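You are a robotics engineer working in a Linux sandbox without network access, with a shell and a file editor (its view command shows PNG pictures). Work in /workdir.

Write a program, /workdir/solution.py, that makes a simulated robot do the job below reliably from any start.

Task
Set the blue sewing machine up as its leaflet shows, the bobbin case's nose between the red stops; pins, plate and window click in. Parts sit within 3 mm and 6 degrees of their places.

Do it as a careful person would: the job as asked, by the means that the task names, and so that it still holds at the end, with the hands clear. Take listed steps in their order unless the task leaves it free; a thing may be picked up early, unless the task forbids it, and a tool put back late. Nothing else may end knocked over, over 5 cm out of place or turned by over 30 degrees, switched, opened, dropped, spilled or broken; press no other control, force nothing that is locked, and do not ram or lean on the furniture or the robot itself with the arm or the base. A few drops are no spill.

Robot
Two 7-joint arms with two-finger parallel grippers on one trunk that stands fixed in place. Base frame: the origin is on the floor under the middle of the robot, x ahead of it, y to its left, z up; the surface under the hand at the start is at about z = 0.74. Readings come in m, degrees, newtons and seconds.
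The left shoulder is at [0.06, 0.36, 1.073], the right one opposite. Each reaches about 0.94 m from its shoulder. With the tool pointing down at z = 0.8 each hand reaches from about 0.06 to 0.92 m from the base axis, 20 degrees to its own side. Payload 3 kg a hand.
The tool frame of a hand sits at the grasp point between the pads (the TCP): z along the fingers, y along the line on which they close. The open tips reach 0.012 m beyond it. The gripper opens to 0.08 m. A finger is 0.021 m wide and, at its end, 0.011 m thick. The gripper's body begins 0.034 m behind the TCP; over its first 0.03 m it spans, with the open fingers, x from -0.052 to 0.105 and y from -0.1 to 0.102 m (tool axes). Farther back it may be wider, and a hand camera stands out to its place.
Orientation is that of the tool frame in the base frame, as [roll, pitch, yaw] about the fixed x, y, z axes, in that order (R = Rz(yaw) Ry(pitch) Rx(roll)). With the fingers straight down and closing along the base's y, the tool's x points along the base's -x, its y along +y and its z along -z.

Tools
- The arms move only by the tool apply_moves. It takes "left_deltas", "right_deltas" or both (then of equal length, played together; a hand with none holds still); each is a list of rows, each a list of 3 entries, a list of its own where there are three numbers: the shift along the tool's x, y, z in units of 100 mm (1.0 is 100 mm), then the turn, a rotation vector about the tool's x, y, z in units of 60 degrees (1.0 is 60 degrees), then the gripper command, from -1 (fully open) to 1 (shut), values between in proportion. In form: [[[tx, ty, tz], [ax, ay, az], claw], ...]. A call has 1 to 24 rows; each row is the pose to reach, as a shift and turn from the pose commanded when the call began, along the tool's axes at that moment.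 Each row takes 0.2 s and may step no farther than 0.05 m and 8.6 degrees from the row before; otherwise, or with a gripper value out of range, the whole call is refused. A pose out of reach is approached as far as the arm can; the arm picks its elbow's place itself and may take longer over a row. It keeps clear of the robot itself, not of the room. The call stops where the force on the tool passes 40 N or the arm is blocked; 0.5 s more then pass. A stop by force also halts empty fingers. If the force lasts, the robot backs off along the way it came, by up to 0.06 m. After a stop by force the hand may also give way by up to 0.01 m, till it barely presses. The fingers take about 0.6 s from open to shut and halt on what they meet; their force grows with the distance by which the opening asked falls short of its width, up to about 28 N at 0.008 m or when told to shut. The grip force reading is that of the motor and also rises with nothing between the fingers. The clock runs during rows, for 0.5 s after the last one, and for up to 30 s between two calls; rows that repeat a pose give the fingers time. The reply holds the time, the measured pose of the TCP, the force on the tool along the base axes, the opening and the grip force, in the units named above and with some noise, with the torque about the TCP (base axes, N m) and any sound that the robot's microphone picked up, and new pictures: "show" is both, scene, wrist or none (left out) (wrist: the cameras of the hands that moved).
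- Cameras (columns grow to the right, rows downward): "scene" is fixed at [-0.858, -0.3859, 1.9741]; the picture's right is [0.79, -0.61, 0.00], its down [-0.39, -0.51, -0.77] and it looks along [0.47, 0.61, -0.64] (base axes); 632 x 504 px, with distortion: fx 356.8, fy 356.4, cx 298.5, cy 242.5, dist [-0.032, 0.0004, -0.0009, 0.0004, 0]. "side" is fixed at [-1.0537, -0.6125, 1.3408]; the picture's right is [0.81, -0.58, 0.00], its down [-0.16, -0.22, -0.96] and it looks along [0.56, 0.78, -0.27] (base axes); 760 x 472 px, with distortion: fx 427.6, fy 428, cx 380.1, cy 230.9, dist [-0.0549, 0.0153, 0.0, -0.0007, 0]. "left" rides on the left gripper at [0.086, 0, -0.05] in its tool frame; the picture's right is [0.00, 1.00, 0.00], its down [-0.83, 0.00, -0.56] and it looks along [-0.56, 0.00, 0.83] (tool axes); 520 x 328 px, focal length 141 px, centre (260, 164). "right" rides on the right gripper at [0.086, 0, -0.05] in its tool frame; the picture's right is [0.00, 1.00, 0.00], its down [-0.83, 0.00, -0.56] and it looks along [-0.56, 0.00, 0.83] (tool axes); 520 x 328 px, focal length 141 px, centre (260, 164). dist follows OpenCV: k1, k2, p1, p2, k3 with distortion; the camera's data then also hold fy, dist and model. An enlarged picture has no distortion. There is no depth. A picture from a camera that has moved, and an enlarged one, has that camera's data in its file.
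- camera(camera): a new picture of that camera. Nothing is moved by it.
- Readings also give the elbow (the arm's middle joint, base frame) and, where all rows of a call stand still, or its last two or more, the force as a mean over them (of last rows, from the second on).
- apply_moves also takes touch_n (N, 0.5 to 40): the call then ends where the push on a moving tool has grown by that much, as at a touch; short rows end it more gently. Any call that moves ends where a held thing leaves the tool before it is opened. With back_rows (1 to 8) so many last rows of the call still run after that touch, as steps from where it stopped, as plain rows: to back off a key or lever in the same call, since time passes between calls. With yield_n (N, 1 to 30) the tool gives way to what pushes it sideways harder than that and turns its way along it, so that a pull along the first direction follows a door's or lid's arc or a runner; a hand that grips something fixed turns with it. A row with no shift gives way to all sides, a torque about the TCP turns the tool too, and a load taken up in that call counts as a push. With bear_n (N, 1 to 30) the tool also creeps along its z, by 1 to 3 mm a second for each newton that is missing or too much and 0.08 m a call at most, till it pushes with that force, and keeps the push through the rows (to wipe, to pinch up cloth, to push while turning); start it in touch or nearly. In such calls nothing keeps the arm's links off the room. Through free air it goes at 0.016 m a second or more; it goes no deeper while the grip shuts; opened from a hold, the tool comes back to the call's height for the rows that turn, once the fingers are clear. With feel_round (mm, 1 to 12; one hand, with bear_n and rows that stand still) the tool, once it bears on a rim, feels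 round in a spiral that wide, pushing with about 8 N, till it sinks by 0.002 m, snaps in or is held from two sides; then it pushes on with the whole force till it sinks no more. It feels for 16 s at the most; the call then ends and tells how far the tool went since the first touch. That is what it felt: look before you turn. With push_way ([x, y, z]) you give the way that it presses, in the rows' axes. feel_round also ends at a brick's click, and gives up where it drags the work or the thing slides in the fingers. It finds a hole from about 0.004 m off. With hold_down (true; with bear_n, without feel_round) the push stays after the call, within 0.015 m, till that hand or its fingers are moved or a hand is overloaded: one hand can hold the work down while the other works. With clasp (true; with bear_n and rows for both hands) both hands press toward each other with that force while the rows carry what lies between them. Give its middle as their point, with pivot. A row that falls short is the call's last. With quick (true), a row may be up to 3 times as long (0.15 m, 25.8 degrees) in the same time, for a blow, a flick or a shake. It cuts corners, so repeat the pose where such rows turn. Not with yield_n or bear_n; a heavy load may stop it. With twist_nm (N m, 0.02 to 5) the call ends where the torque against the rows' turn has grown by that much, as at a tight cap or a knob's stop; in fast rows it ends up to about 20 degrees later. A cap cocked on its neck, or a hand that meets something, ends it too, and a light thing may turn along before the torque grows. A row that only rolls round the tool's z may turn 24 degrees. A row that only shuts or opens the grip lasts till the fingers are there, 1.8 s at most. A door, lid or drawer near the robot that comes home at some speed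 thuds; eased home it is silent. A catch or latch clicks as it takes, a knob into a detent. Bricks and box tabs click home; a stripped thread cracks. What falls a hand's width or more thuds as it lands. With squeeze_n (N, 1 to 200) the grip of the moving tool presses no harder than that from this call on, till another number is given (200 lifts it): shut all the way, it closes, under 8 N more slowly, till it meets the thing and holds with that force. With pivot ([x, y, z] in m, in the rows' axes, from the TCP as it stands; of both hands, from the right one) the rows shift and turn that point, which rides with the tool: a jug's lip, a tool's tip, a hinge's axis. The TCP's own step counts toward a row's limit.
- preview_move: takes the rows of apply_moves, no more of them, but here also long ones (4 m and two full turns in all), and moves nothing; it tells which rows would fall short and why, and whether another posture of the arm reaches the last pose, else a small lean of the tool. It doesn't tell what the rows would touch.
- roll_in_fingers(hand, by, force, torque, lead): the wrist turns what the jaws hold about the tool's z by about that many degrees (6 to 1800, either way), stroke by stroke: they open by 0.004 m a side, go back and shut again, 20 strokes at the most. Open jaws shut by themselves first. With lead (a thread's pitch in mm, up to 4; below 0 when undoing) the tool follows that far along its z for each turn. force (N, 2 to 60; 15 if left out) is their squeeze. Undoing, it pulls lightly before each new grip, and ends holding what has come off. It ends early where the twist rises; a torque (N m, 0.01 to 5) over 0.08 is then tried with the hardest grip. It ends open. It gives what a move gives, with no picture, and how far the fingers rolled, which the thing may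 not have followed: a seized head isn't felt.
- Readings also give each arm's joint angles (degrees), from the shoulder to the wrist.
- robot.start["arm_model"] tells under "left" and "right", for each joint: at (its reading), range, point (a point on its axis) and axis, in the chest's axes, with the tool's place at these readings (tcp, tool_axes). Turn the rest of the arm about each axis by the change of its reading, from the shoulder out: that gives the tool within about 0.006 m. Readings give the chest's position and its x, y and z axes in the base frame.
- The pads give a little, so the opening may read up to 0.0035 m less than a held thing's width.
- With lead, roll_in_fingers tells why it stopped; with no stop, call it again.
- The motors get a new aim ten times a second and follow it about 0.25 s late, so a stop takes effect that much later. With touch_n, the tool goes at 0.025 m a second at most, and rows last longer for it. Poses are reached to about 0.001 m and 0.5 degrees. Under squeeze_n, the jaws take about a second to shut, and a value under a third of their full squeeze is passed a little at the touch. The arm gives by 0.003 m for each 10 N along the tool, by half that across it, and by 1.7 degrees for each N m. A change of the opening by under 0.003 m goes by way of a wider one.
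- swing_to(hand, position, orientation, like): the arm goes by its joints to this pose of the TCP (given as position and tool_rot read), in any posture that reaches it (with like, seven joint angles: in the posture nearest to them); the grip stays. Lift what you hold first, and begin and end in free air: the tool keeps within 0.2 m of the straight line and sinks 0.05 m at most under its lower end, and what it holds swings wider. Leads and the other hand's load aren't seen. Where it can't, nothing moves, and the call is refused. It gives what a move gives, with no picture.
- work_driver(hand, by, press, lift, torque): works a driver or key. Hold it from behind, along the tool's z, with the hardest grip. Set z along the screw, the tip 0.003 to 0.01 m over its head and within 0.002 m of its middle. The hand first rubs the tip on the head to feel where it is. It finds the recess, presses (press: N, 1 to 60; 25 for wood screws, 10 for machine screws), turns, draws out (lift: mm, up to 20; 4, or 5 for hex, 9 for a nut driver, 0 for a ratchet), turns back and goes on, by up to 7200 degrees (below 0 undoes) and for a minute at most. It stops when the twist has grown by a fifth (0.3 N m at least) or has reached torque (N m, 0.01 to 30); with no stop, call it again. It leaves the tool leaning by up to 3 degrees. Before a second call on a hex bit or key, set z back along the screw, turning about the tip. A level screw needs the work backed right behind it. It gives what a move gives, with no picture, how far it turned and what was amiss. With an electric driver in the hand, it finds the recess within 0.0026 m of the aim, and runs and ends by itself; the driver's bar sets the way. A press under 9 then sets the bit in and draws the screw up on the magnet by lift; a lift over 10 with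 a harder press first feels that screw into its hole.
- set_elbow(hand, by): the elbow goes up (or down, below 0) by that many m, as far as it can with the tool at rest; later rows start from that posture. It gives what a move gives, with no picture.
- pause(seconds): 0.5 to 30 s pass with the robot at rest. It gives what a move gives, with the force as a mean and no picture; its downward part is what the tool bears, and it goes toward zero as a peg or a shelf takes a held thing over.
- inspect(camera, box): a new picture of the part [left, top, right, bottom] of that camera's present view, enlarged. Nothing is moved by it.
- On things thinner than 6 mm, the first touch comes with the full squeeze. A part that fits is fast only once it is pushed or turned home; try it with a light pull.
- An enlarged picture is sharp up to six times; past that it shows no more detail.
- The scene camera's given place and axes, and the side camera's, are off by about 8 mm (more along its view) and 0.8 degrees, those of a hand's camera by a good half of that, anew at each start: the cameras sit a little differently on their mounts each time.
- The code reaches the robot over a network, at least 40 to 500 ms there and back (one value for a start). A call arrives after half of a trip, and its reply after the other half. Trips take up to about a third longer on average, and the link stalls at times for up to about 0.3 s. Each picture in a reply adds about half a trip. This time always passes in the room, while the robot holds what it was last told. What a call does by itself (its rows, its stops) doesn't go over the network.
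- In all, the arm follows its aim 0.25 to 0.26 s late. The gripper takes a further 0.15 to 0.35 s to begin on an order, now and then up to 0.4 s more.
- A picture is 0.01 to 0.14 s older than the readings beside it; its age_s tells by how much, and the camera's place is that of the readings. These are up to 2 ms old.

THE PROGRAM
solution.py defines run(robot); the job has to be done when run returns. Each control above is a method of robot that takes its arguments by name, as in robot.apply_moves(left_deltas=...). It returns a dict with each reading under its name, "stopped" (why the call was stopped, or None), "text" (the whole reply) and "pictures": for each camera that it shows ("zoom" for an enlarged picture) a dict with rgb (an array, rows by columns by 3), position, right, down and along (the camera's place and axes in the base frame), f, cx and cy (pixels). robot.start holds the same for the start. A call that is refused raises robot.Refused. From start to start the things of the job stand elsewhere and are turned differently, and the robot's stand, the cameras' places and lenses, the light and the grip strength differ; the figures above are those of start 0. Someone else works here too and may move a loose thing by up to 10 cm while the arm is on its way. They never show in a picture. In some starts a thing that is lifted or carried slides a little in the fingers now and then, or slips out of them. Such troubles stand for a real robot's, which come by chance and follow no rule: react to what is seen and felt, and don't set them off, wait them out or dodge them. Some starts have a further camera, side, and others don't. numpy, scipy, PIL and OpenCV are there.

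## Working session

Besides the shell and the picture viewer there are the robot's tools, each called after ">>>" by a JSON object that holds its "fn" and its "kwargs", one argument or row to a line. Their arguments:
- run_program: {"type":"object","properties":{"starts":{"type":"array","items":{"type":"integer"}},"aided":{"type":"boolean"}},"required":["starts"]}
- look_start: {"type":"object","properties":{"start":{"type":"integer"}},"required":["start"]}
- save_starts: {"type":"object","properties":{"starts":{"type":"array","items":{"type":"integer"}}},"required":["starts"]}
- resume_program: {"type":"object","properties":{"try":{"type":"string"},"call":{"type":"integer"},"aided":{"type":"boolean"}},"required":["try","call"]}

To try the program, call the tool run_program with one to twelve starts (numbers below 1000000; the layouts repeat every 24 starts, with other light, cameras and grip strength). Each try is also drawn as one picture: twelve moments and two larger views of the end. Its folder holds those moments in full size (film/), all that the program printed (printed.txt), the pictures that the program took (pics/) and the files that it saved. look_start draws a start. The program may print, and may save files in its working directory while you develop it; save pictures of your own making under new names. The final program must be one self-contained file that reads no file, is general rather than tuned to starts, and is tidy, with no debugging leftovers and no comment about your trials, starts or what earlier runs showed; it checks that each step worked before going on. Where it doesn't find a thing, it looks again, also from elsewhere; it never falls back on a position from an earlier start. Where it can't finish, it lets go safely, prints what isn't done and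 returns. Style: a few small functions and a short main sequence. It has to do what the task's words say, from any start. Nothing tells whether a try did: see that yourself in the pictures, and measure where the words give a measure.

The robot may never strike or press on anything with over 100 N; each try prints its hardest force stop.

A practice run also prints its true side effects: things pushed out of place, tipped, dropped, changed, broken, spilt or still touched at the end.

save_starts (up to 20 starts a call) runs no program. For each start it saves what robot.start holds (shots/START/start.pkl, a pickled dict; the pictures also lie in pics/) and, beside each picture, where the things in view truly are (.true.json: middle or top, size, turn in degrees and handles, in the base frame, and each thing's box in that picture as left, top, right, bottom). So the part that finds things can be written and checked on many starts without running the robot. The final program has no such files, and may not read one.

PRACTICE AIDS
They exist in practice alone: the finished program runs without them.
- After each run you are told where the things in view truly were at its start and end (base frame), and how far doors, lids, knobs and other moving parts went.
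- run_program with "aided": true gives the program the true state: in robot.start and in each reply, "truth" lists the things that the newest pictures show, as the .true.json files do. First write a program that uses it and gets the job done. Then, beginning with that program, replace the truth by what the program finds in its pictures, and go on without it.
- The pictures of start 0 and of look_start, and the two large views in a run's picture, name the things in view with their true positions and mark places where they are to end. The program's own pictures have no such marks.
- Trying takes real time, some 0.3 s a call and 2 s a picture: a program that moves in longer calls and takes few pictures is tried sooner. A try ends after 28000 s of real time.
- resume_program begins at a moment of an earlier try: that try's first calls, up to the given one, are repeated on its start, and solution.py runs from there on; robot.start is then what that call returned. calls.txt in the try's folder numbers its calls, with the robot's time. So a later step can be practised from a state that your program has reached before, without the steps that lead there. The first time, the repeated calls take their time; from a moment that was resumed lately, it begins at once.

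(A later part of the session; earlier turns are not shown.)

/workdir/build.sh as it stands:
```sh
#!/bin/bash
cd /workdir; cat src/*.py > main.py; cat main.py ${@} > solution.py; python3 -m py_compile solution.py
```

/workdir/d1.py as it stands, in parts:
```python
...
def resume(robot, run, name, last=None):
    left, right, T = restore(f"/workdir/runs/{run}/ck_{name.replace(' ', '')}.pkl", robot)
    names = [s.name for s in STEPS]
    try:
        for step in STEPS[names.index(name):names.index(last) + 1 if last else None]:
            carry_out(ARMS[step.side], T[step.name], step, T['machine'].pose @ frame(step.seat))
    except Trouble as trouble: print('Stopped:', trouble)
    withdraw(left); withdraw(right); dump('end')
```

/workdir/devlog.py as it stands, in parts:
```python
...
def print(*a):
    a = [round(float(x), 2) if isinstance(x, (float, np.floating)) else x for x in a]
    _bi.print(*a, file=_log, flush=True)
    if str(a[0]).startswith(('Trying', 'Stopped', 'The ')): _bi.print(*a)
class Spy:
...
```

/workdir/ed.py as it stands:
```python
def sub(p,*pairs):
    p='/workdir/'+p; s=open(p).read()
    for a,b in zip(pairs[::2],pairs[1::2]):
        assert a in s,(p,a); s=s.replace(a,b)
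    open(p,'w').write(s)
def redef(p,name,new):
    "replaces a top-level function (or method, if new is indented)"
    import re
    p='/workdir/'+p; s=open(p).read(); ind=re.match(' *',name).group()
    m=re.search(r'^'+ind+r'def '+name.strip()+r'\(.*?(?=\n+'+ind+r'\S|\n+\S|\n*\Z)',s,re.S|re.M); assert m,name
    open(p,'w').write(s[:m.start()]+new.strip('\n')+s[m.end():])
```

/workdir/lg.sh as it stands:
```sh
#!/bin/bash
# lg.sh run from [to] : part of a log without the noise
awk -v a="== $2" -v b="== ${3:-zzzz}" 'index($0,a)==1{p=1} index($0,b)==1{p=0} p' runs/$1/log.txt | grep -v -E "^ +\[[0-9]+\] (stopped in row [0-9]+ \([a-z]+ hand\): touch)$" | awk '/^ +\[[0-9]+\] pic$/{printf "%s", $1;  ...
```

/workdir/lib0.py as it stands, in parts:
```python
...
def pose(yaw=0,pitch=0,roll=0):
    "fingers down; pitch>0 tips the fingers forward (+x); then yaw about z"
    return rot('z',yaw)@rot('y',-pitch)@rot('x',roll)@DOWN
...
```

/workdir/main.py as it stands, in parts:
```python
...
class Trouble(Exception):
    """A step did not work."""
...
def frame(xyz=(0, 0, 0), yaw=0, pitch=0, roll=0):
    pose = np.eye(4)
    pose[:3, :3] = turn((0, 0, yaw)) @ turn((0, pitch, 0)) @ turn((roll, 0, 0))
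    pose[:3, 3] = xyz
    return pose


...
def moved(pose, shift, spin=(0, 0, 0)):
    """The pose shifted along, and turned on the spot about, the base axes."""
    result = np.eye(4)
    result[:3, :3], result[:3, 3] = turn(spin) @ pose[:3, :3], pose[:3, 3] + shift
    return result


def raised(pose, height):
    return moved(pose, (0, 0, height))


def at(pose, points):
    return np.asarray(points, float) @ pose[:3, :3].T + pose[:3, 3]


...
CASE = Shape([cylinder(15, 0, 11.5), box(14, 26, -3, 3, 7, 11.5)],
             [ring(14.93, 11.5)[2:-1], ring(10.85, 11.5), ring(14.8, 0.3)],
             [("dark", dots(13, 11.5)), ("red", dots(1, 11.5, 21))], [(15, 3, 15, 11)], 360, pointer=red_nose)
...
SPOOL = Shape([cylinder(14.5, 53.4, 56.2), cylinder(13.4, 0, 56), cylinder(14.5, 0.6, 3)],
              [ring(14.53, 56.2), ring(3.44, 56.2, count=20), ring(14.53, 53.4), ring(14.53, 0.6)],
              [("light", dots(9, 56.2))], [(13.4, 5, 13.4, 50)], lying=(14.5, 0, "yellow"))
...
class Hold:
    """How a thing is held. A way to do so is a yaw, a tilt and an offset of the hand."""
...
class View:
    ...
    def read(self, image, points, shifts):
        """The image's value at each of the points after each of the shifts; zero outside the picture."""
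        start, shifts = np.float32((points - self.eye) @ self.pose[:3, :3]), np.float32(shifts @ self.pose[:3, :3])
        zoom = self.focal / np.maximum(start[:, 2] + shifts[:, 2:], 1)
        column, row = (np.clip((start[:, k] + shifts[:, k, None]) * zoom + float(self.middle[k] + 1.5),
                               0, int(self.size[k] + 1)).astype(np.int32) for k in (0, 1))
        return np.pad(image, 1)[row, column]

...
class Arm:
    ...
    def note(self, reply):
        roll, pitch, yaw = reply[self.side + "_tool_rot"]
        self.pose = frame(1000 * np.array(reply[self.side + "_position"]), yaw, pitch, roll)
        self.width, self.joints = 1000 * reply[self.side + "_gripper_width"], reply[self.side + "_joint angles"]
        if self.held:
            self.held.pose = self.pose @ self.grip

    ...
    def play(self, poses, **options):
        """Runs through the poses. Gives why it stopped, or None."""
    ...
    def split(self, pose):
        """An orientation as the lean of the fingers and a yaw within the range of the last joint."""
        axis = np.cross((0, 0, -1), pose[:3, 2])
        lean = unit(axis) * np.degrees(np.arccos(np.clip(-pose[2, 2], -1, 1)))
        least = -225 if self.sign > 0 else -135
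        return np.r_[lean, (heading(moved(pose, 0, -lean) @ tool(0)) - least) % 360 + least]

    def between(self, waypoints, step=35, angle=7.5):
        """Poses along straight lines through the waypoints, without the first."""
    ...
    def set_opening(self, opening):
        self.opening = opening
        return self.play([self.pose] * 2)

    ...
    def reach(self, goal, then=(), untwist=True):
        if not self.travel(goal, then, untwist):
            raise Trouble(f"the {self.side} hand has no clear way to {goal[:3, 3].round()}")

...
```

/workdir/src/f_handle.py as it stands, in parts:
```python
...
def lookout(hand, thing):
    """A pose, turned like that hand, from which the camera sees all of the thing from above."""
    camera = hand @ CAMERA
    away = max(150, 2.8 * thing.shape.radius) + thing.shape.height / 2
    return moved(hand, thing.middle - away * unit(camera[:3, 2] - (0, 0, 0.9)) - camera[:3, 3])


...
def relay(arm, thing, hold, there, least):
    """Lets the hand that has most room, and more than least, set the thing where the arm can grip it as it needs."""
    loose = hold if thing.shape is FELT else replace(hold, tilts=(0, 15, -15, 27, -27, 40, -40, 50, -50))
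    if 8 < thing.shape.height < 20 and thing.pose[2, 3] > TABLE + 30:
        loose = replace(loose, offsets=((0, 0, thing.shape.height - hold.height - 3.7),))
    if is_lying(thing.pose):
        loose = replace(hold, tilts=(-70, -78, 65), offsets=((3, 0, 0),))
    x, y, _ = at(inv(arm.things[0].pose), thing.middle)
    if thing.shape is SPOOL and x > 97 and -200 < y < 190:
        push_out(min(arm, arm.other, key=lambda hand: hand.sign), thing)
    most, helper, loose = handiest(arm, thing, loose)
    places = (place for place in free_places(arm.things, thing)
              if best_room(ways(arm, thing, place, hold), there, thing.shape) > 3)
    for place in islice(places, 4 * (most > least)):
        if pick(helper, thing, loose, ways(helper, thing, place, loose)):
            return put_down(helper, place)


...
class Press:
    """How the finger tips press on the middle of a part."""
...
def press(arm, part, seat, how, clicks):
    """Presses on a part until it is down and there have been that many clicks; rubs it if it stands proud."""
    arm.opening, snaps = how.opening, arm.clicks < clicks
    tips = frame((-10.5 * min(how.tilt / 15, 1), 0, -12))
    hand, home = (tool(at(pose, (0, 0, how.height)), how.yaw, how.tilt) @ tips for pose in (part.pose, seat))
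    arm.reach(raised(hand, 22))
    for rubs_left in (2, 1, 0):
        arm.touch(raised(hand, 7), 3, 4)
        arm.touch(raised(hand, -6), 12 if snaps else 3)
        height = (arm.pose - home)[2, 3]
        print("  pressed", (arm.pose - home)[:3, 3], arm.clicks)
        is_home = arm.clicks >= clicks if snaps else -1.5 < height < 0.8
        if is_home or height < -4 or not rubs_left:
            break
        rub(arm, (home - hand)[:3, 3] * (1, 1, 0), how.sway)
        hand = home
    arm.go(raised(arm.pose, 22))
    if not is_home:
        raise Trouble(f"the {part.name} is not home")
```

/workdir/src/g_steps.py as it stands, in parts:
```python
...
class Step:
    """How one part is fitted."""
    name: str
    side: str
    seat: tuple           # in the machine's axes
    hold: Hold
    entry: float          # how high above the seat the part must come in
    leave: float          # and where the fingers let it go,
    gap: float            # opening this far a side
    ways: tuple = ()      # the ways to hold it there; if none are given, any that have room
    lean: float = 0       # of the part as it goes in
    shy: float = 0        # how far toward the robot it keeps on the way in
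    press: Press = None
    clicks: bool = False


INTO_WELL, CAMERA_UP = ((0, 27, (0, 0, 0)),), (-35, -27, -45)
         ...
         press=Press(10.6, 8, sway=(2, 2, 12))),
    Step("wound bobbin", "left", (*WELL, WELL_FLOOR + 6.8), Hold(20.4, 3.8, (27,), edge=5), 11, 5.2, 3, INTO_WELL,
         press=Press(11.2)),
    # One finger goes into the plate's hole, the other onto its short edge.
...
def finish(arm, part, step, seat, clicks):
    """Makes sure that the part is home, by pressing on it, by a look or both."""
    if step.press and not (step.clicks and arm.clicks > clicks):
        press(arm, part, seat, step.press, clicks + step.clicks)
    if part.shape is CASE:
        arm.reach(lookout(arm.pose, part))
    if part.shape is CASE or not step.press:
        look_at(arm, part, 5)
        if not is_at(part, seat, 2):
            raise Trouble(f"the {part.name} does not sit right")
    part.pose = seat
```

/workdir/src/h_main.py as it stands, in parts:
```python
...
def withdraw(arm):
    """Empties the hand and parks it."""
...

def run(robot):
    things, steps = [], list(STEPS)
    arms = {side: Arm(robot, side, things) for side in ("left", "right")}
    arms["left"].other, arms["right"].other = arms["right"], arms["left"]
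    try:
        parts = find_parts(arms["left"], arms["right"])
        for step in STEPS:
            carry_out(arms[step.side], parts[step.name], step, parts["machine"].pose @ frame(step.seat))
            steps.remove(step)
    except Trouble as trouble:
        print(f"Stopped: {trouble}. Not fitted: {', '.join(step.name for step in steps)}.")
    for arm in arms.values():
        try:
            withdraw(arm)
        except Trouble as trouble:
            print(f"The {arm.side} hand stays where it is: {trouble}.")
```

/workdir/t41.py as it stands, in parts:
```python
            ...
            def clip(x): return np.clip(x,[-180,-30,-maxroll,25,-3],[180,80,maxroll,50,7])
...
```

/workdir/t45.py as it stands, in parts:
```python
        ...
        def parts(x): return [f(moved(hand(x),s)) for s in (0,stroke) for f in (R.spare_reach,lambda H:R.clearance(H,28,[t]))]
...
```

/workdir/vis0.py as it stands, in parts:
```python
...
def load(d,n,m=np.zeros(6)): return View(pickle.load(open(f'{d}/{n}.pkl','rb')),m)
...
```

```bash
cd /workdir && python3 - <<'E'
from ed import *
sub('src/g_steps.py','''Hold(20.4, 3.8, (27,), edge=5), 11, 5.2, 3, INTO_WELL,
         press=Press(11.2)),''','''Hold(20.4, 3.8, (27,), edge=5), 11, 4.3, 3, INTO_WELL,
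         press=Press(11.2), inside="bobbin case"),''',
'''    clicks: bool = False
''','''    clicks: bool = False
    inside: str = ""      # the part on which it is centred
''',
'''    if part.shape is CASE:
        arm.reach(lookout(arm.pose, part))
''','''        part.pose = seat
    if part.shape is CASE:
        arm.reach(lookout(arm.pose, part))
''','''does not sit right")
    part.pose = seat
''','''does not sit right")
''')
sub('src/h_main.py','''            carry_out(arms[step.side], parts[step.name], step, parts["machine"].pose @ frame(step.seat))
''','''            carry_out(arms[step.side], parts[step.name], step, seat_of(step, parts))
''','''def run(robot):''','''def seat_of(step, parts):
    seat = parts["machine"].pose @ frame(step.seat)
    return moved(seat, (parts[step.inside].pose - seat)[:3, 3] * (1, 1, 0)) if step.inside else seat


def run(robot):''')
sub('devlog.py',"T['machine'].pose @ frame(step.seat))","seat_of(step, T))")
sub('src/f_handle.py','''    if not is_home:
''','''    if not is_home:
        part.pose = raised(seat, max(height, 0))
''','''    if thing.shape is SPOOL and x > 97 and -200 < y < 190:''','''    if 0 and thing.shape is SPOOL and x > 97 and -200 < y < 190:''')
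E
cat > drop.py <<'E'
import os, random
_R = random.Random(int(1e4 * abs(np.sum(np.array([0.1])))))
TODO, SEEN = set(), {}
_go = Arm.go
def _drop_go(self, *waypoints, step=35):
    if self.held and self.held.name in TODO and _R.random() < (0.25 if len(waypoints) == 1 else 0.65):
        t = self.held; TODO.discard(t.name)
        poses = self.between([self.pose, *waypoints], step); poses += poses[-1:] * 5
        n = _R.randrange(0, len(poses) - 5)
        if n > 18: self.play(poses[:n - 18]); poses, n = poses[n - 18:], 18
        rows = self.rows(poses[:n + 5])
        for r in rows[self.side + '_deltas'][n:]: r[2] = float(np.clip(1 - (self.width + 5) / 40, -1, 1))
        self.note(self.robot.apply_moves(**rows, show='none')); self.held = None
        self.robot.pause(seconds=1); self.set_opening(0); SEEN.clear()
        print('DROP', t.name, at(inv(self.things[0].pose), t.pose[:3, 3]).round())
        self.robot.camera(camera='scene')
        raise Trouble(f"the {t.name} slipped out of the fingers")
    _go(self, *waypoints, step=step)
Arm.go = _drop_go
_getattr = Spy.__getattr__
def _ga(s, name):
    f = _getattr(s, name)
    def call(**kw):
        rep = f(**kw)
        if rep.get('pictures'):
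            for x in rep.get('truth') or []: SEEN[x['name'], x.get('id', round(x['centre'][0], 2) if 'felt' in x['name'] or x['name'] == 'spool pin' else 0)] = x
        return rep
    return call
Spy.__getattr__ = _ga
KEY = {'hook': 'rotary', 'plate': 'hook plate', 'spool': 'thread spool', 'holder': 'holder', 'pin': 'spool pin'}
_find_again = find_again
def find_again(arm, thing, seat):
    try: _find_again(arm, thing, seat)
    finally:
        M = inv(arm.things[0].pose); last = thing.name.split()[-1]; key = thing.name if last == 'bobbin' else KEY.get(last, last)
        print('FOUND', thing.name, None if thing.pose is None else (at(M, thing.middle).round().tolist(), round(np.degrees(np.arccos(np.clip(thing.pose[2, 2], -1, 1))))),
              'TRUE', [(at(M, 1000 * np.array(x['centre'])).round().tolist(), x.get('tilt')) for (n, _), x in SEEN.items() if key in n and 'block' not in n])
_carry2 = carry_out
def carry_out(arm, part, step, seat):
    _R.seed(int(arm.robot.start['left_position'][0] * 1e4) + len(part.name) * 977 + SEED + sum(map(ord, part.name)))
    if not WHICH or part.name in WHICH: TODO.add(part.name)
    try: _carry2(arm, part, step, seat)
    except Trouble as trouble:
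        print('Stopped:', trouble)
        if part.pose is None: part.pose = raised(seat, -2000)
        for a in (arm, arm.other):
            try: withdraw(a)
            except Trouble as trouble: print('Stopped:', trouble); raise
SEED, WHICH = 0, ()
E
cat > dr.sh <<'E'
#!/bin/bash
for d in runs/$1*; do echo "-- $d"; grep -E "^(DROP|FOUND|Stopped|Trying|Traceback)" $d/log.txt | grep -v slipped | sed 's/Trying again: /  !/; s/\.0//g' | cut -c1-${W:-150}; done
E
chmod +x dr.sh; sed -i 's/\[:3, 3\]).round())$/[:3, 3]).round())/' drop.py; ./build.sh devlog.py d1.py drop.py; python3 -c "
import json,glob
print(json.load(open(glob.glob('shots/0/pics/*scene*.true.json')[0]))[0] if glob.glob('shots/0/pics/*scene*.true.json') else glob.glob('shots/0/*'))" 2>&1 | cut -c1-600
```

```text
Traceback (most recent call last):
  File "<string>", line 3, in <module>
    print(json.load(open(glob.glob('shots/0/pics/*scene*.true.json')[0]))[0] if glob.glob('shots/0/pics/*scene*.true.json') else glob.glob('shots/0/*'))
          ~~~~~~~~~~~~~~~~~~~~~~~~~~~~~~~~~~~~~~~~~~~~~~~~~~~~~~~~~~~~~~~^^^
KeyError: 0Traceback (most recent call last):
  File "<stdin>", line 26, in <module>
  File "/workdir/ed.py", line 4, in sub
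    assert a in s,(p,a); s=s.replace(a,b)
           ^^^^^^
AssertionError: ('/workdir/devlog.py', "T['machine'].pose @ frame(step.seat))")
```

>>> {"fn": "run_program", "kwargs": {
  "starts": [6,21],
  "aided": true
}}

```text
start 6: the program ran to its end; ended at 2480 s after 1090 calls; force stops 0; side effects: sm reel on the floor; picture: runs/044_start6/film.png
truly, at the start (base frame, m): rotary hook middle [0.678, 0.138, 0.746], turned 24.0 degrees; bobbin case middle [0.648, 0.215, 0.746], turned -49.0 degrees; wound bobbin middle [0.623, 0.148, 0.746], turned -103.0 degrees; bare bobbin middle [0.605, 0.349, 0.746], turned -150.0 degrees; flat-bed attachment middle [0.905, 0.338, 0.766], turned -73.0 degrees; spool felt middle [0.778, 0.231, 0.755], turned -98.0 degrees; spool felt middle [0.768, 0.161, 0.755], turned -98.0 degrees; sewing cone middle [0.666, 0.432, 0.788], turned 137.0 degrees; thread spool middle [0.697, 0.058, 0.768], turned 110.0 degrees; spool holder middle [0.638, 0.053, 0.746], turned 178.0 degrees; hook plate middle [0.798, 0.364, 0.755], turned -98.0 degrees; bobbin window middle [0.786, 0.285, 0.758], turned -98.0 degrees; spool pin middle [0.894, 0.191, 0.793], turned -100.0 degrees; spool pin middle [0.884, 0.137, 0.793], turned -100.0 degrees; blue sewing machine stitch dial middle [0.765, -0.262, 0.875], turned to 0.0 degrees (shut 0.0, open 240.0); blue sewing machine handwheel middle [0.808, -0.324, 0.925], turned to 0.0 degrees (shut 0.0, open 360.0)
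truly, at the end (base frame, m): rotary hook middle [0.74, -0.046, 0.793], turned 85.0 degrees; bobbin case middle [0.752, 0.134, 0.752], turned 73.0 degrees; wound bobbin middle [0.66, 0.044, 0.749], turned -117.0 degrees; bare bobbin middle [0.797, -0.278, 0.989], turned 84.0 degrees; flat-bed attachment middle [0.929, 0.342, 0.766], turned -76.0 degrees; spool felt middle [0.811, -0.211, 0.982], turned -83.0 degrees; spool felt middle [0.822, 0.105, 0.742], turned -137.0 degrees; sewing cone middle [0.81, -0.131, 1.028], turned 144.0 degrees; thread spool middle [0.739, 0.207, 0.013], turned -165.0 degrees; spool holder middle [0.81, -0.21, 0.991], turned -137.0 degrees; hook plate middle [0.676, -0.027, 0.763], turned -86.0 degrees; bobbin window middle [0.734, 0.046, 0.745], turned -92.0 degrees; spool pin middle [0.813, 0.148, 0.751], turned -103.0 degrees; spool pin middle [0.886, 0.085, 0.793], turned -128.0 degrees; blue sewing machine handwheel middle [0.808, -0.324, 0.925], turned to -0.0 degrees (shut 0.0, open 360.0); blue sewing machine stitch dial middle [0.765, -0.262, 0.875], turned to 0.0 degrees (shut 0.0, open 240.0)
truly, parts that move: blue sewing machine stitch dial turns from 0 (shut) to 240 (open) degrees: 0 at the start, 0 to 0 on the way, 0 at the end; blue sewing machine handwheel turns from 0 (shut) to 360 (open) degrees: 0 at the start, 0 to 0 on the way, -0 at the end
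n is not where it should be.
Stopped: the wound bobbin could not be fitted
Trying again: the plate slipped out of the fingers.
Trying again: neither hand can get at the plate.
Trying again: neither hand can get at the plate.
Trying again: neither hand can get at the plate.
Trying again: neither hand can get at the plate.
Stopped: the plate could not be fitted
Trying again: the window slipped out of the fingers.
Trying again: neither hand can get at the window.
Trying again: neither hand can get at the window.
Trying again: neither hand can get at the window.
Trying again: neither hand can get at the window.
Stopped: the window could not be fitted
Trying again: the fingers missed the attachment.
Trying again: the fingers missed the attachment.
Trying again: the fingers missed the attachment.
Trying again: the fingers missed the attachment.
Trying again: the fingers missed the attachment.
Stopped: the attachment could not be fitted
Trying again: the right pin slipped out of the fingers.
Trying again: neither hand can get at the right pin.
Trying again: neither hand can get at the right pin.
Trying again: neither hand can get at the right pin.
Trying again: neither hand can get at the right pin.
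Stopped: the right pin could not be fitted
Trying again: the left pin slipped out of the fingers.
Trying again: neither hand can get at the left pin.
Trying again: neither hand can get at the left pin.
Trying again: neither hand can get at the left pin.
Trying again: neither hand can get at the left pin.
Stopped: the left pin could not be fitted
Trying again: the left felt slipped out of the fingers.
Trying again: the fingers met something above the left felt.
Trying again: the fingers met something above the left felt.
Trying again: the fingers met something above the left felt.
Trying again: the fingers met something above the left felt.
Stopped: the left felt could not be fitted
Trying again: the right felt is not where it should be.
Trying again: the spool slipped out of the fingers.
Stopped: the spool was not found
Trying again: the cone slipped out of the fingers.
Trying again: the fingers met something above the bare bobbin.
Trying again: the fingers met something above the spool holder.
Trying again: the spool holder is not where it should be.
Trying again: the spool holder is not where it should be.
Trying again: the spool holder is not where it should be.
Trying again: the spool holder is not where it should be.
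Stopped: the spool holder could not be fitted

start 21: the program ran to its end; ended at 2169 s after 1035 calls; force stops 2, the hardest at 40 N; side effects: sm empty on the floor; picture: runs/044_start21/film.png
truly, at the start (base frame, m): rotary hook middle [0.593, 0.292, 0.746], turned -119.0 degrees; bobbin case middle [0.581, 0.004, 0.746], turned -73.0 degrees; wound bobbin middle [0.55, 0.12, 0.746], turned -57.0 degrees; bare bobbin middle [0.596, 0.222, 0.746], turned 150.0 degrees; flat-bed attachment middle [0.787, 0.179, 0.766], turned -87.0 degrees; spool felt middle [0.684, 0.103, 0.755], turned -94.0 degrees; spool felt middle [0.68, 0.033, 0.755], turned -94.0 degrees; sewing cone middle [0.574, -0.073, 0.788], turned -121.0 degrees; thread spool middle [0.795, 0.051, 0.768], turned -42.0 degrees; spool holder middle [0.602, 0.067, 0.746], turned 73.0 degrees; hook plate middle [0.692, 0.237, 0.755], turned -94.0 degrees; bobbin window middle [0.687, 0.158, 0.758], turned -94.0 degrees; spool pin middle [0.808, -0.072, 0.793], turned -68.0 degrees; spool pin middle [0.829, -0.123, 0.793], turned -68.0 degrees; small parts board middle [0.687, 0.148, 0.746], turned -94.0 degrees; blue sewing machine middle [0.658, -0.3, 0.869], turned -90.0 degrees
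truly, at the end (base frame, m): rotary hook middle [0.64, -0.194, 0.793], turned -149.0 degrees; bobbin case middle [0.52, -0.1, 0.752], turned 0.0 degrees; wound bobbin middle [0.641, -0.189, 0.797], turned -61.0 degrees; bare bobbin middle [0.177, -0.174, 0.006], turned 30.0 degrees; flat-bed attachment middle [0.585, -0.225, 0.786], turned -90.0 degrees; spool felt middle [0.709, -0.28, 0.982], turned -124.0 degrees; spool felt middle [0.709, -0.359, 0.982], turned -94.0 degrees; sewing cone middle [0.633, -0.098, 0.756], turned -79.0 degrees; thread spool middle [0.71, -0.36, 1.012], turned 32.0 degrees; spool holder middle [0.71, -0.359, 1.046], turned 13.0 degrees; hook plate middle [0.64, -0.195, 0.81], turned -90.0 degrees; bobbin window middle [0.64, -0.195, 0.815], turned -90.0 degrees; spool pin middle [0.709, -0.28, 1.009], turned -13.0 degrees; spool pin middle [0.816, -0.131, 0.809], turned -67.0 degrees; blue sewing machine handwheel middle [0.708, -0.474, 0.925], turned to 0.0 degrees (shut 0.0, open 360.0); blue sewing machine stitch dial middle [0.665, -0.412, 0.875], turned to 0.0 degrees (shut 0.0, open 240.0)
truly, parts that move: blue sewing machine stitch dial turns from 0 (shut) to 240 (open) degrees: 0 at the start, 0 to 0 on the way, 0 at the end; blue sewing machine handwheel turns from 0 (shut) to 360 (open) degrees: 0 at the start, 0 to 0 on the way, 0 at the end
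Trying again: the bobbin case slipped out of the fingers.
Trying again: the bobbin case is not home.
Trying again: the bobbin case is not where it should be.
Trying again: the bobbin case is not home.
Trying again: the bobbin case is not where it should be.
Stopped: the bobbin case could not be fitted
Trying again: the wound bobbin is not home.
Trying again: the fingers missed the wound bobbin.
Trying again: the fingers missed the wound bobbin.
Trying again: the fingers met something above the wound bobbin.
Trying again: the fingers missed the wound bobbin.
Stopped: the wound bobbin could not be fitted
Trying again: the plate slipped out of the fingers.
Trying again: the window slipped out of the fingers.
Trying again: the right pin slipped out of the fingers.
Trying again: neither hand can get at the right pin.
Trying again: neither hand can get at the right pin.
Trying again: neither hand can get at the right pin.
Trying again: neither hand can get at the right pin.
Stopped: the right pin could not be fitted
Trying again: the left pin slipped out of the fingers.
Trying again: the left hand has no clear way to [ 568.  -39. 1010.].
Trying again: the right hand was stopped: stopped in row 3 (right hand): the force on the tool passed its limit at 40 N (the readings are from after the stop); the commanded pose is now the measured one.
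Trying again: the right hand was stopped: stopped in row 3 (right hand): the force on the tool passed its limit at 40 N (the readings are from after the stop); the commanded pose is now the measured one.
Trying again: the spool slipped out of the fingers.
Trying again: the cone slipped out of the fingers.
Trying again: neither hand can get at the cone.
Trying again: neither hand can get at the cone.
Trying again: neither hand can get at the cone.
Trying again: neither hand can get at the cone.
Stopped: the cone could not be fitted
Trying again: the bare bobbin slipped out of the fingers.
Stopped: the bare bobbin was not found
```

```bash
cd /workdir && python3 - <<'E'
from ed import *
sub('devlog.py',"T['machine'].pose @ frame(step.seat))" if "T['machine'].pose @ frame(step.seat))" in open('devlog.py').read() else "seat_of(step, T))","seat_of(step, T))") if 0 else None
s=open('devlog.py').read(); print([l for l in s.split('\n') if 'seat' in l]); print([l for l in open('d1.py').read().split('\n') if 'seat' in l])
sub('d1.py',"T['machine'].pose @ frame(step.seat))","seat_of(step, T))")
sub('src/f_handle.py','''    if not is_home:
''','''    if not is_home:
        part.pose = raised(seat, max(height, 0))
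''','''    if thing.shape is SPOOL and x > 97 and -200 < y < 190:''','''    if 0 and thing.shape is SPOOL and x > 97 and -200 < y < 190:''')
sub('devlog.py',"startswith(('Trying', 'Stopped', 'The '))","startswith(('Stopped', 'The '))")
E
cat > dr.sh <<'E'
#!/bin/bash
for d in runs/$1*; do echo "-- $d"; grep -E "^(DROP|FOUND|Stopped|Trying|Traceback)" $d/log.txt | grep -v slipped | sed -E 's/Trying again: /  !/; s/\.0//g; s/np.float64//g; s/FOUND [a-z ]+/ F/; s/the (left |right |wound |bare |bobbin |spool )?[a-z]+\.$//' | awk '/^DROP/{n=0} {if(n++<'${N:-5}' || /^Stopped/)print}' | cut -c1-${W:-130}; done
E
./dr.sh 044
```

```text
[]
["            carry_out(ARMS[step.side], T[step.name], step, T['machine'].pose @ frame(step.seat))"]
-- runs/044_start21
DROP bobbin case [-37. 124.  87.]
 F([-18, 105, 57], 0) TRUE [([-133, 202, 12], 90)]
  !the bobbin case is not home.
 F([-18, 105, 57], 0) TRUE [([-133, 202, 12], 90)]
  !the bobbin case is not where it should be.
Stopped: the bobbin case could not be fitted
Stopped: the wound bobbin could not be fitted
DROP plate [ 35. 537.  53.]
 F([35, 539, 16], 0) TRUE [([35, 538, 15], 0)]
DROP window [ 28. 457.  53.]
 F([28, 457, 18], 0) TRUE [([28, 457, 18], 0)]
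DROP right pin [137. 168. 163.]
 F([232, 256, 4], 91) TRUE [([150, 228, 53], 0), ([158, 169, 69], 0)]
  !neither hand can get at 
 F([236, 237, 4], 91) TRUE [([150, 228, 53], 0), ([158, 169, 69], 0)]
  !neither hand can get at 
Stopped: the right pin could not be fitted
DROP left pin [-90. 255. 189.]
 F([-112, 311, 4], 91) TRUE [([-112, 310, 4], 91), ([158, 169, 69], 0)]
  !the left hand has no clear way to [ 568.  -39. 1010.].
 F([-114, 289, 4], 91) TRUE [([-112, 289, 4], 91), ([158, 169, 69], 0)]
  !the right hand was stopped: stopped in row 3 (right hand): the force on the tool passed its limit at 40 N (the readings are fro
DROP spool [138. 350.  41.]
 F([138, 351, 28], 0) TRUE [([138, 351, 28], 0)]
DROP cone [-131.  201.  226.]
 F([-26, 204, 17], 94) TRUE [([-25, 202, 16], 94)]
  !neither hand can get at 
 F([-25, 203, 17], 94) TRUE [([-25, 202, 16], 94)]
  !neither hand can get at 
Stopped: the cone could not be fitted
DROP bare bobbin [-104.   -8.  134.]
 FNone TRUE [([-481, 126, -734], 0)]
Stopped: the bare bobbin was not found
-- runs/044_start6
  !the left hand has no clear way to [756. -45. 923.].
 F([-17, 105, 57], 0) TRUE [([-12, 104, 57], 0)]
  !neither hand can get at 
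 F([-17, 104, 57], 0) TRUE [([-12, 104, 57], 0)]
  !the left hand has no clear way to [756. -45. 923.].
Stopped: the bobbin case could not be fitted
DROP wound bobbin [-32. 115.  85.]
 F([-18, 104, 60], 0) TRUE [([-85, 200, 9], 90)]
  !the wound bobbin is not home.
 F([-18, 104, 60], 0) TRUE [([-85, 200, 9], 90)]
  !the wound bobbin is not where it should be.
Stopped: the wound bobbin could not be fitted
DROP plate [-17. 105.  94.]
 F([-5, 84, 21], 0) TRUE [([-82, 123, 23], 180)]
  !neither hand can get at 
 F([-4, 85, 21], 0) TRUE [([-82, 123, 23], 180)]
  !neither hand can get at 
Stopped: the plate could not be fitted
DROP window [-20. 138.  89.]
 F([-24, 195, 5], 0) TRUE [([-24, 196, 5], 0)]
  !neither hand can get at 
 F([-23, 195, 5], 0) TRUE [([-24, 196, 5], 0)]
  !neither hand can get at 
Stopped: the window could not be fitted
Stopped: the attachment could not be fitted
DROP right pin [-45. 274. 160.]
 F([14, 165, 22], 91) TRUE [([55, 298, 11], 82), ([126, 287, 53], 0)]
  !neither hand can get at 
 F([57, 302, 4], 91) TRUE [([55, 298, 11], 82), ([126, 287, 53], 0)]
  !neither hand can get at 
Stopped: the right pin could not be fitted
DROP left pin [124. 288.  45.]
 F([4, 163, 22], 91) TRUE [([55, 298, 11], 82), ([127, 286, 53], 0)]
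  !neither hand can get at 
 F([4, 164, 22], 91) TRUE [([55, 298, 11], 82), ([127, 286, 53], 0)]
  !neither hand can get at 
Stopped: the left pin could not be fitted
DROP left felt [ 20. 380.  54.]
 F([63, 256, 2], 0) TRUE [([21, 380, 15], 0), ([64, 255, 2], 0)]
  !the fingers met something above 
 F([64, 255, 2], 0) TRUE [([21, 380, 15], 0), ([64, 255, 2], 0)]
  !the fingers met something above 
Stopped: the left felt could not be fitted
DROP spool [-43.  65. 222.]
 FNone TRUE [([-19, 357, -727], 90)]
Stopped: the spool was not found
DROP cone [-71. 253.  25.]
 F([-69, 259, 48], 0) TRUE [([-69, 260, 48], 0)]
  !the fingers met something above 
 F([-69, 210, 6], 0) TRUE [([-69, 210, 6], 0)]
  !the fingers met something above 
Stopped: the spool holder could not be fitted
```

```bash
cd /workdir && ./lg.sh 044_start6 "attachment" "right pin" | head -12; ./lg.sh 044_start21 "left pin" "left felt" | cut -c1-200 | head -60; ./lg.sh 044_start6 "left felt" "right felt" | head -20;  ./lg.sh 044_start6 "bare bobbin" "end" | head -40
```

```text
== attachment: call 553, clock 1259, cpu 568
  left way (270, np.float64(-0.08643658319373415), (np.float64(30.000003689522426), np.float64(2.341189843976281), np.float64(0.0))) 11.3 (270, np.float64(-0.086436583193
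[556]  measure attachment [-1.3  -1.04  0.  ] -0.0 0.73
  width 48.3
Trying again: the fingers missed the attachment.
[569]spot attachment 0.93 (array([912., 340., 740.]), np.False_)
FOUND attachment ([154.0, 490.0, 26.0], 0) TRUE [([154.0, 489.0, 26.0], 0)]
  left way (270, np.float64(-0.10435117575047448), (np.float64(30.000005377366854), np.float64(2.365591729312353), np.float64(0.0))) 10.2 (270, np.float64(-0.104351175750
[572]  measure attachment [-1.21 -0.78  0.  ] -0.1 0.71
  width 48.8
Trying again: the fingers missed the attachment.
[586]spot attachment 0.92 (array([920., 341., 740.]), np.False_)
== left pin: call 661, clock 1414, cpu 496
   [663] hardest press of base, trunk or arm so far: 43 N
  left way (270, 40, (0, 0, 0)) 8.5 (270, 40, (0, 0, 0)) 8.5
[664]  measure left pin [-0.24 -0.37  0.  ] 0.0 0.85
   [666] hardest press of base, trunk or arm so far: 43 N
   [667] hardest press of base, trunk or arm so far: 43 N
   [668] hardest press of base, trunk or arm so far: 43 N
   [669] hardest press of base, trunk or arm so far: 43 N
  width 4.8
   [670] hardest press of base, trunk or arm so far: 43 N
   [672] heard: thud / hardest press of base, trunk or arm so far: 43 N
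   [673] hardest press of base, trunk or arm so far: 43 N
   [674] hardest press of base, trunk or arm so far: 43 N
DROP left pin [-90. 255. 189.]
[675]Trying again: the left pin slipped out of the fingers.
   [676] hardest press of base, trunk or arm so far: 43 N
   [677] hardest press of base, trunk or arm so far: 43 N
   [679] hardest press of base, trunk or arm so far: 43 N
   [680] hardest press of base, trunk or arm so far: 43 N
   [682] hardest press of base, trunk or arm so far: 43 N
[683]spot left pin 0.75 (array([564., -32., 745.]), np.True_)
FOUND left pin ([-112.0, 311.0, 4.0], 91) TRUE [([-112.0, 310.0, 4.0], 91), ([158.0, 169.0, 69.0], 0)]
   [685] hardest press of base, trunk or arm so far: 43 N
   [687] hardest press of base, trunk or arm so far: 43 N
  left way (180, -90, (2.2, 0, 0)) 11.4 (180, -90, (2.2, 0, 0)) 11.4
[688]  measure left pin [-0.16 -0.96  0.  ] 0.0 0.81
   [690] hardest press of base, trunk or arm so far: 43 N
   [691] hardest press of base, trunk or arm so far: 43 N
   [692] hardest press of base, trunk or arm so far: 43 N
  width 4.4
   [693] hardest press of base, trunk or arm so far: 43 N
Trying again: the left hand has no clear way to [ 568.  -39. 1010.].
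   [695] hardest press of base, trunk or arm so far: 43 N
   [697] hardest press of base, trunk or arm so far: 43 N
[698]  held 4.4 agree 0.49 0.62 shift 0 [1.13 1.62 1.58] [-0.27 -0.47  0.  ]
   [699] hardest press of base, trunk or arm so far: 43 N
   [700] hardest press of base, trunk or arm so far: 43 N
  put down [ 0.57  0.52 -3.05]
   [701] hardest press of base, trunk or arm so far: 43 N
   [702] hardest press of base, trunk or arm so far: 43 N
   [704] hardest press of base, trunk or arm so far: 43 N
   [706] hardest press of base, trunk or arm so far: 43 N
[707]spot left pin 0.76 (array([510., -44., 745.]), np.True_)
FOUND left pin ([-114.0, 289.0, 4.0], 91) TRUE [([-112.0, 289.0, 4.0], 91), ([158.0, 169.0, 69.0], 0)]
   [709] hardest press of base, trunk or arm so far: 43 N
   [711] hardest press of base, trunk or arm so far: 43 N
  left way (0, 90, (2.2, 0, 0)) 7.6 (0, 90, (2.2, 0, 0)) 7.6
[712]  measure left pin [0.06 0.1  0.  ] -0.0 0.85
   [714] hardest press of base, trunk or arm so far: 43 N
   [715] hardest press of base, trunk or arm so far: 43 N
   [716] hardest press of base, trunk or arm so far: 43 N
   [717] hardest press of base, trunk or arm so far: 43 N
  width 4.6
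   [718] hardest press of base, trunk or arm so far: 43 N
   [720] hardest press of base, trunk or arm so far: 43 N
[721]  held 4.6 agree 0.54 0.54 shift 0 [0. 0. 0.] [ 0.  0. -0.]
   [723] hardest press of base, trunk or arm so far: 43 N
   [724] hardest press of base, trunk or arm so far: 43 N / stopped in row 3 (right hand): the force on the tool passed its limit at 40 N (the readings are from after the
Trying again: the right hand was stopped: stopped in row 3 (right hand): the force on the tool passed its limit at 40 N (the readings are from after the stop); the comman
   [725] hardest press of base, trunk or arm so far: 43 N
== left felt: call 726, clock 1694, cpu 704
  left way (30, 0, (0, 0, 0)) 5.3 (165, 0, (0, 0, 0)) 12.0
[729]  measure left felt [-1.01  0.4   0.  ] -0.0 0.93
  width 44.7
DROP left felt [ 20. 380.  54.]
[738]Trying again: the left felt slipped out of the fingers.
[744]spot left felt 0.95 (array([821., 106., 740.]), np.False_)
FOUND left felt ([63.0, 256.0, 2.0], 0) TRUE [([21.0, 380.0, 15.0], 0), ([64.0, 255.0, 2.0], 0)]
  left way (90, np.float64(-21.82198834130342), (np.float64(0.2351600865027074), np.float64(0.0), np.float64(0.0))) 0.3 (165, np.float64(-21.82198834130342), (np.float64(
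[747]  measure left felt [0.7  0.24 0.  ] 0.0 0.96
Trying again: the fingers met something above the left felt.
[755]spot left felt 0.91 (array([822., 105., 740.]), np.False_)
FOUND left felt ([64.0, 255.0, 2.0], 0) TRUE [([21.0, 380.0, 15.0], 0), ([64.0, 255.0, 2.0], 0)]
  left way (90, np.float64(-23.986689222064317), (np.float64(0.2841290172029119), np.float64(0.0), np.float64(0.0))) 1.0 (165, np.float64(-23.986689222064317), (np.float6
[758]  measure left felt [-0.04  0.77  0.  ] 0.0 0.95
Trying again: the fingers met something above the left felt.
[766]spot left felt 0.9 (array([821., 106., 740.]), np.False_)
FOUND left felt ([63.0, 256.0, 2.0], 0) TRUE [([21.0, 380.0, 15.0], 0), ([64.0, 255.0, 2.0], 0)]
  left way (90, np.float64(-21.59662242032447), (np.float64(0.23032795060052422), np.float64(0.0), np.float64(0.0))) 0.2 (165, np.float64(-21.59662242032447), (np.float64
[769]  measure left felt [0.49 0.29 0.  ] 0.0 0.95
== bare bobbin: call 942, clock 2180, cpu 844
  left way (30, 27, (0, 0, 0)) 10.2 (330, 27, (0, 0, 0)) 9.1
[947]  measure bare bobbin [-0.24  0.12  0.  ] 0.0 0.86
  width 19.2
[956]  held 19.2 agree 0.09 0.09 shift 0 [0. 0. 0.] [0. 0. 0.]
  put down [ 0.54  1.84 16.  ]
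  right way (150, -35, (0, 0, 0)) 11.6 (105, -35, (0, 0, 0)) 12.0
[966]  measure bare bobbin [0.67 1.34 0.  ] -0.0 0.84
Trying again: the fingers met something above the bare bobbin.
[975]spot bare bobbin 0.75 (array([689.,  60., 740.]), np.False_)
FOUND bare bobbin ([-69.0, 210.0, 6.0], 0) TRUE [([-69.0, 210.0, 6.0], 0)]
  right way (165, -35, (0, 0, 0)) 11.5 (105, -35, (0, 0, 0)) 12.0
[981]  measure bare bobbin [-0.07  0.77  0.  ] 0.0 0.85
  width 18.6
[990]  held 18.6 agree 0.49 0.58 shift 0 [0.34 0.54 0.13] [0.74 0.2  0.  ]
  lowered [0.15 0.53 0.85]
  pressed [-0.78  0.09 -0.16] 0
== spool holder: call 1002, clock 2301, cpu 854
  right way (120, -35, (0, 0, 0)) 12.0 (180, -35, (0, 0, 0)) 12.0
[1005]  measure spool holder [0.12 0.51 0.  ] -0.0 0.91
Trying again: the fingers met something above the spool holder.
[1014]spot spool holder 0.85 (array([638.,  53., 740.]), np.False_)
FOUND spool holder ([-120.0, 203.0, 6.0], 0) TRUE [([-120.0, 203.0, 6.0], 0)]
  right way (135, -35, (0, 0, 0)) 12.0 (180, -35, (0, 0, 0)) 12.0
[1019]  measure spool holder [0.28 0.81 0.  ] 0.0 0.92
  width 14.7
[1028]  held 14.7 agree 0.64 0.64 shift 0 [0. 0. 0.] [0. 0. 0.]
  lowered [-0.48  0.49 -0.  ]
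[1038]  measure spool holder 9 9 9 9 0.55
Trying again: the spool holder is not where it should be.
[1044]  measure spool holder 9 9 9 9 0.55
[1047]spot spool holder 0.5 None
[1052]spot spool holder 0.59 (array([752., 133., 748.]), np.False_)
FOUND spool holder ([-6.0, 284.0, 14.0], 0) TRUE [([52.0, -60.0, 251.0], 0)]
  right way (180, -35, (0, 0, 0)) 3.9 (180, -35, (0, 0, 0)) 12.0
[1058]  measure spool holder 9 9 9 9 0.55
Trying again: the spool holder is not where it should be.
[1064]spot spool holder 0.61 (array([758., 133., 748.]), np.False_)
FOUND spool holder ([-0.0, 283.0, 14.0], 0) TRUE [([52.0, -60.0, 251.0], 0)]
  right way (195, -35, (0, 0, 0)) 3.9 (180, -35, (0, 0, 0)) 12.0
```

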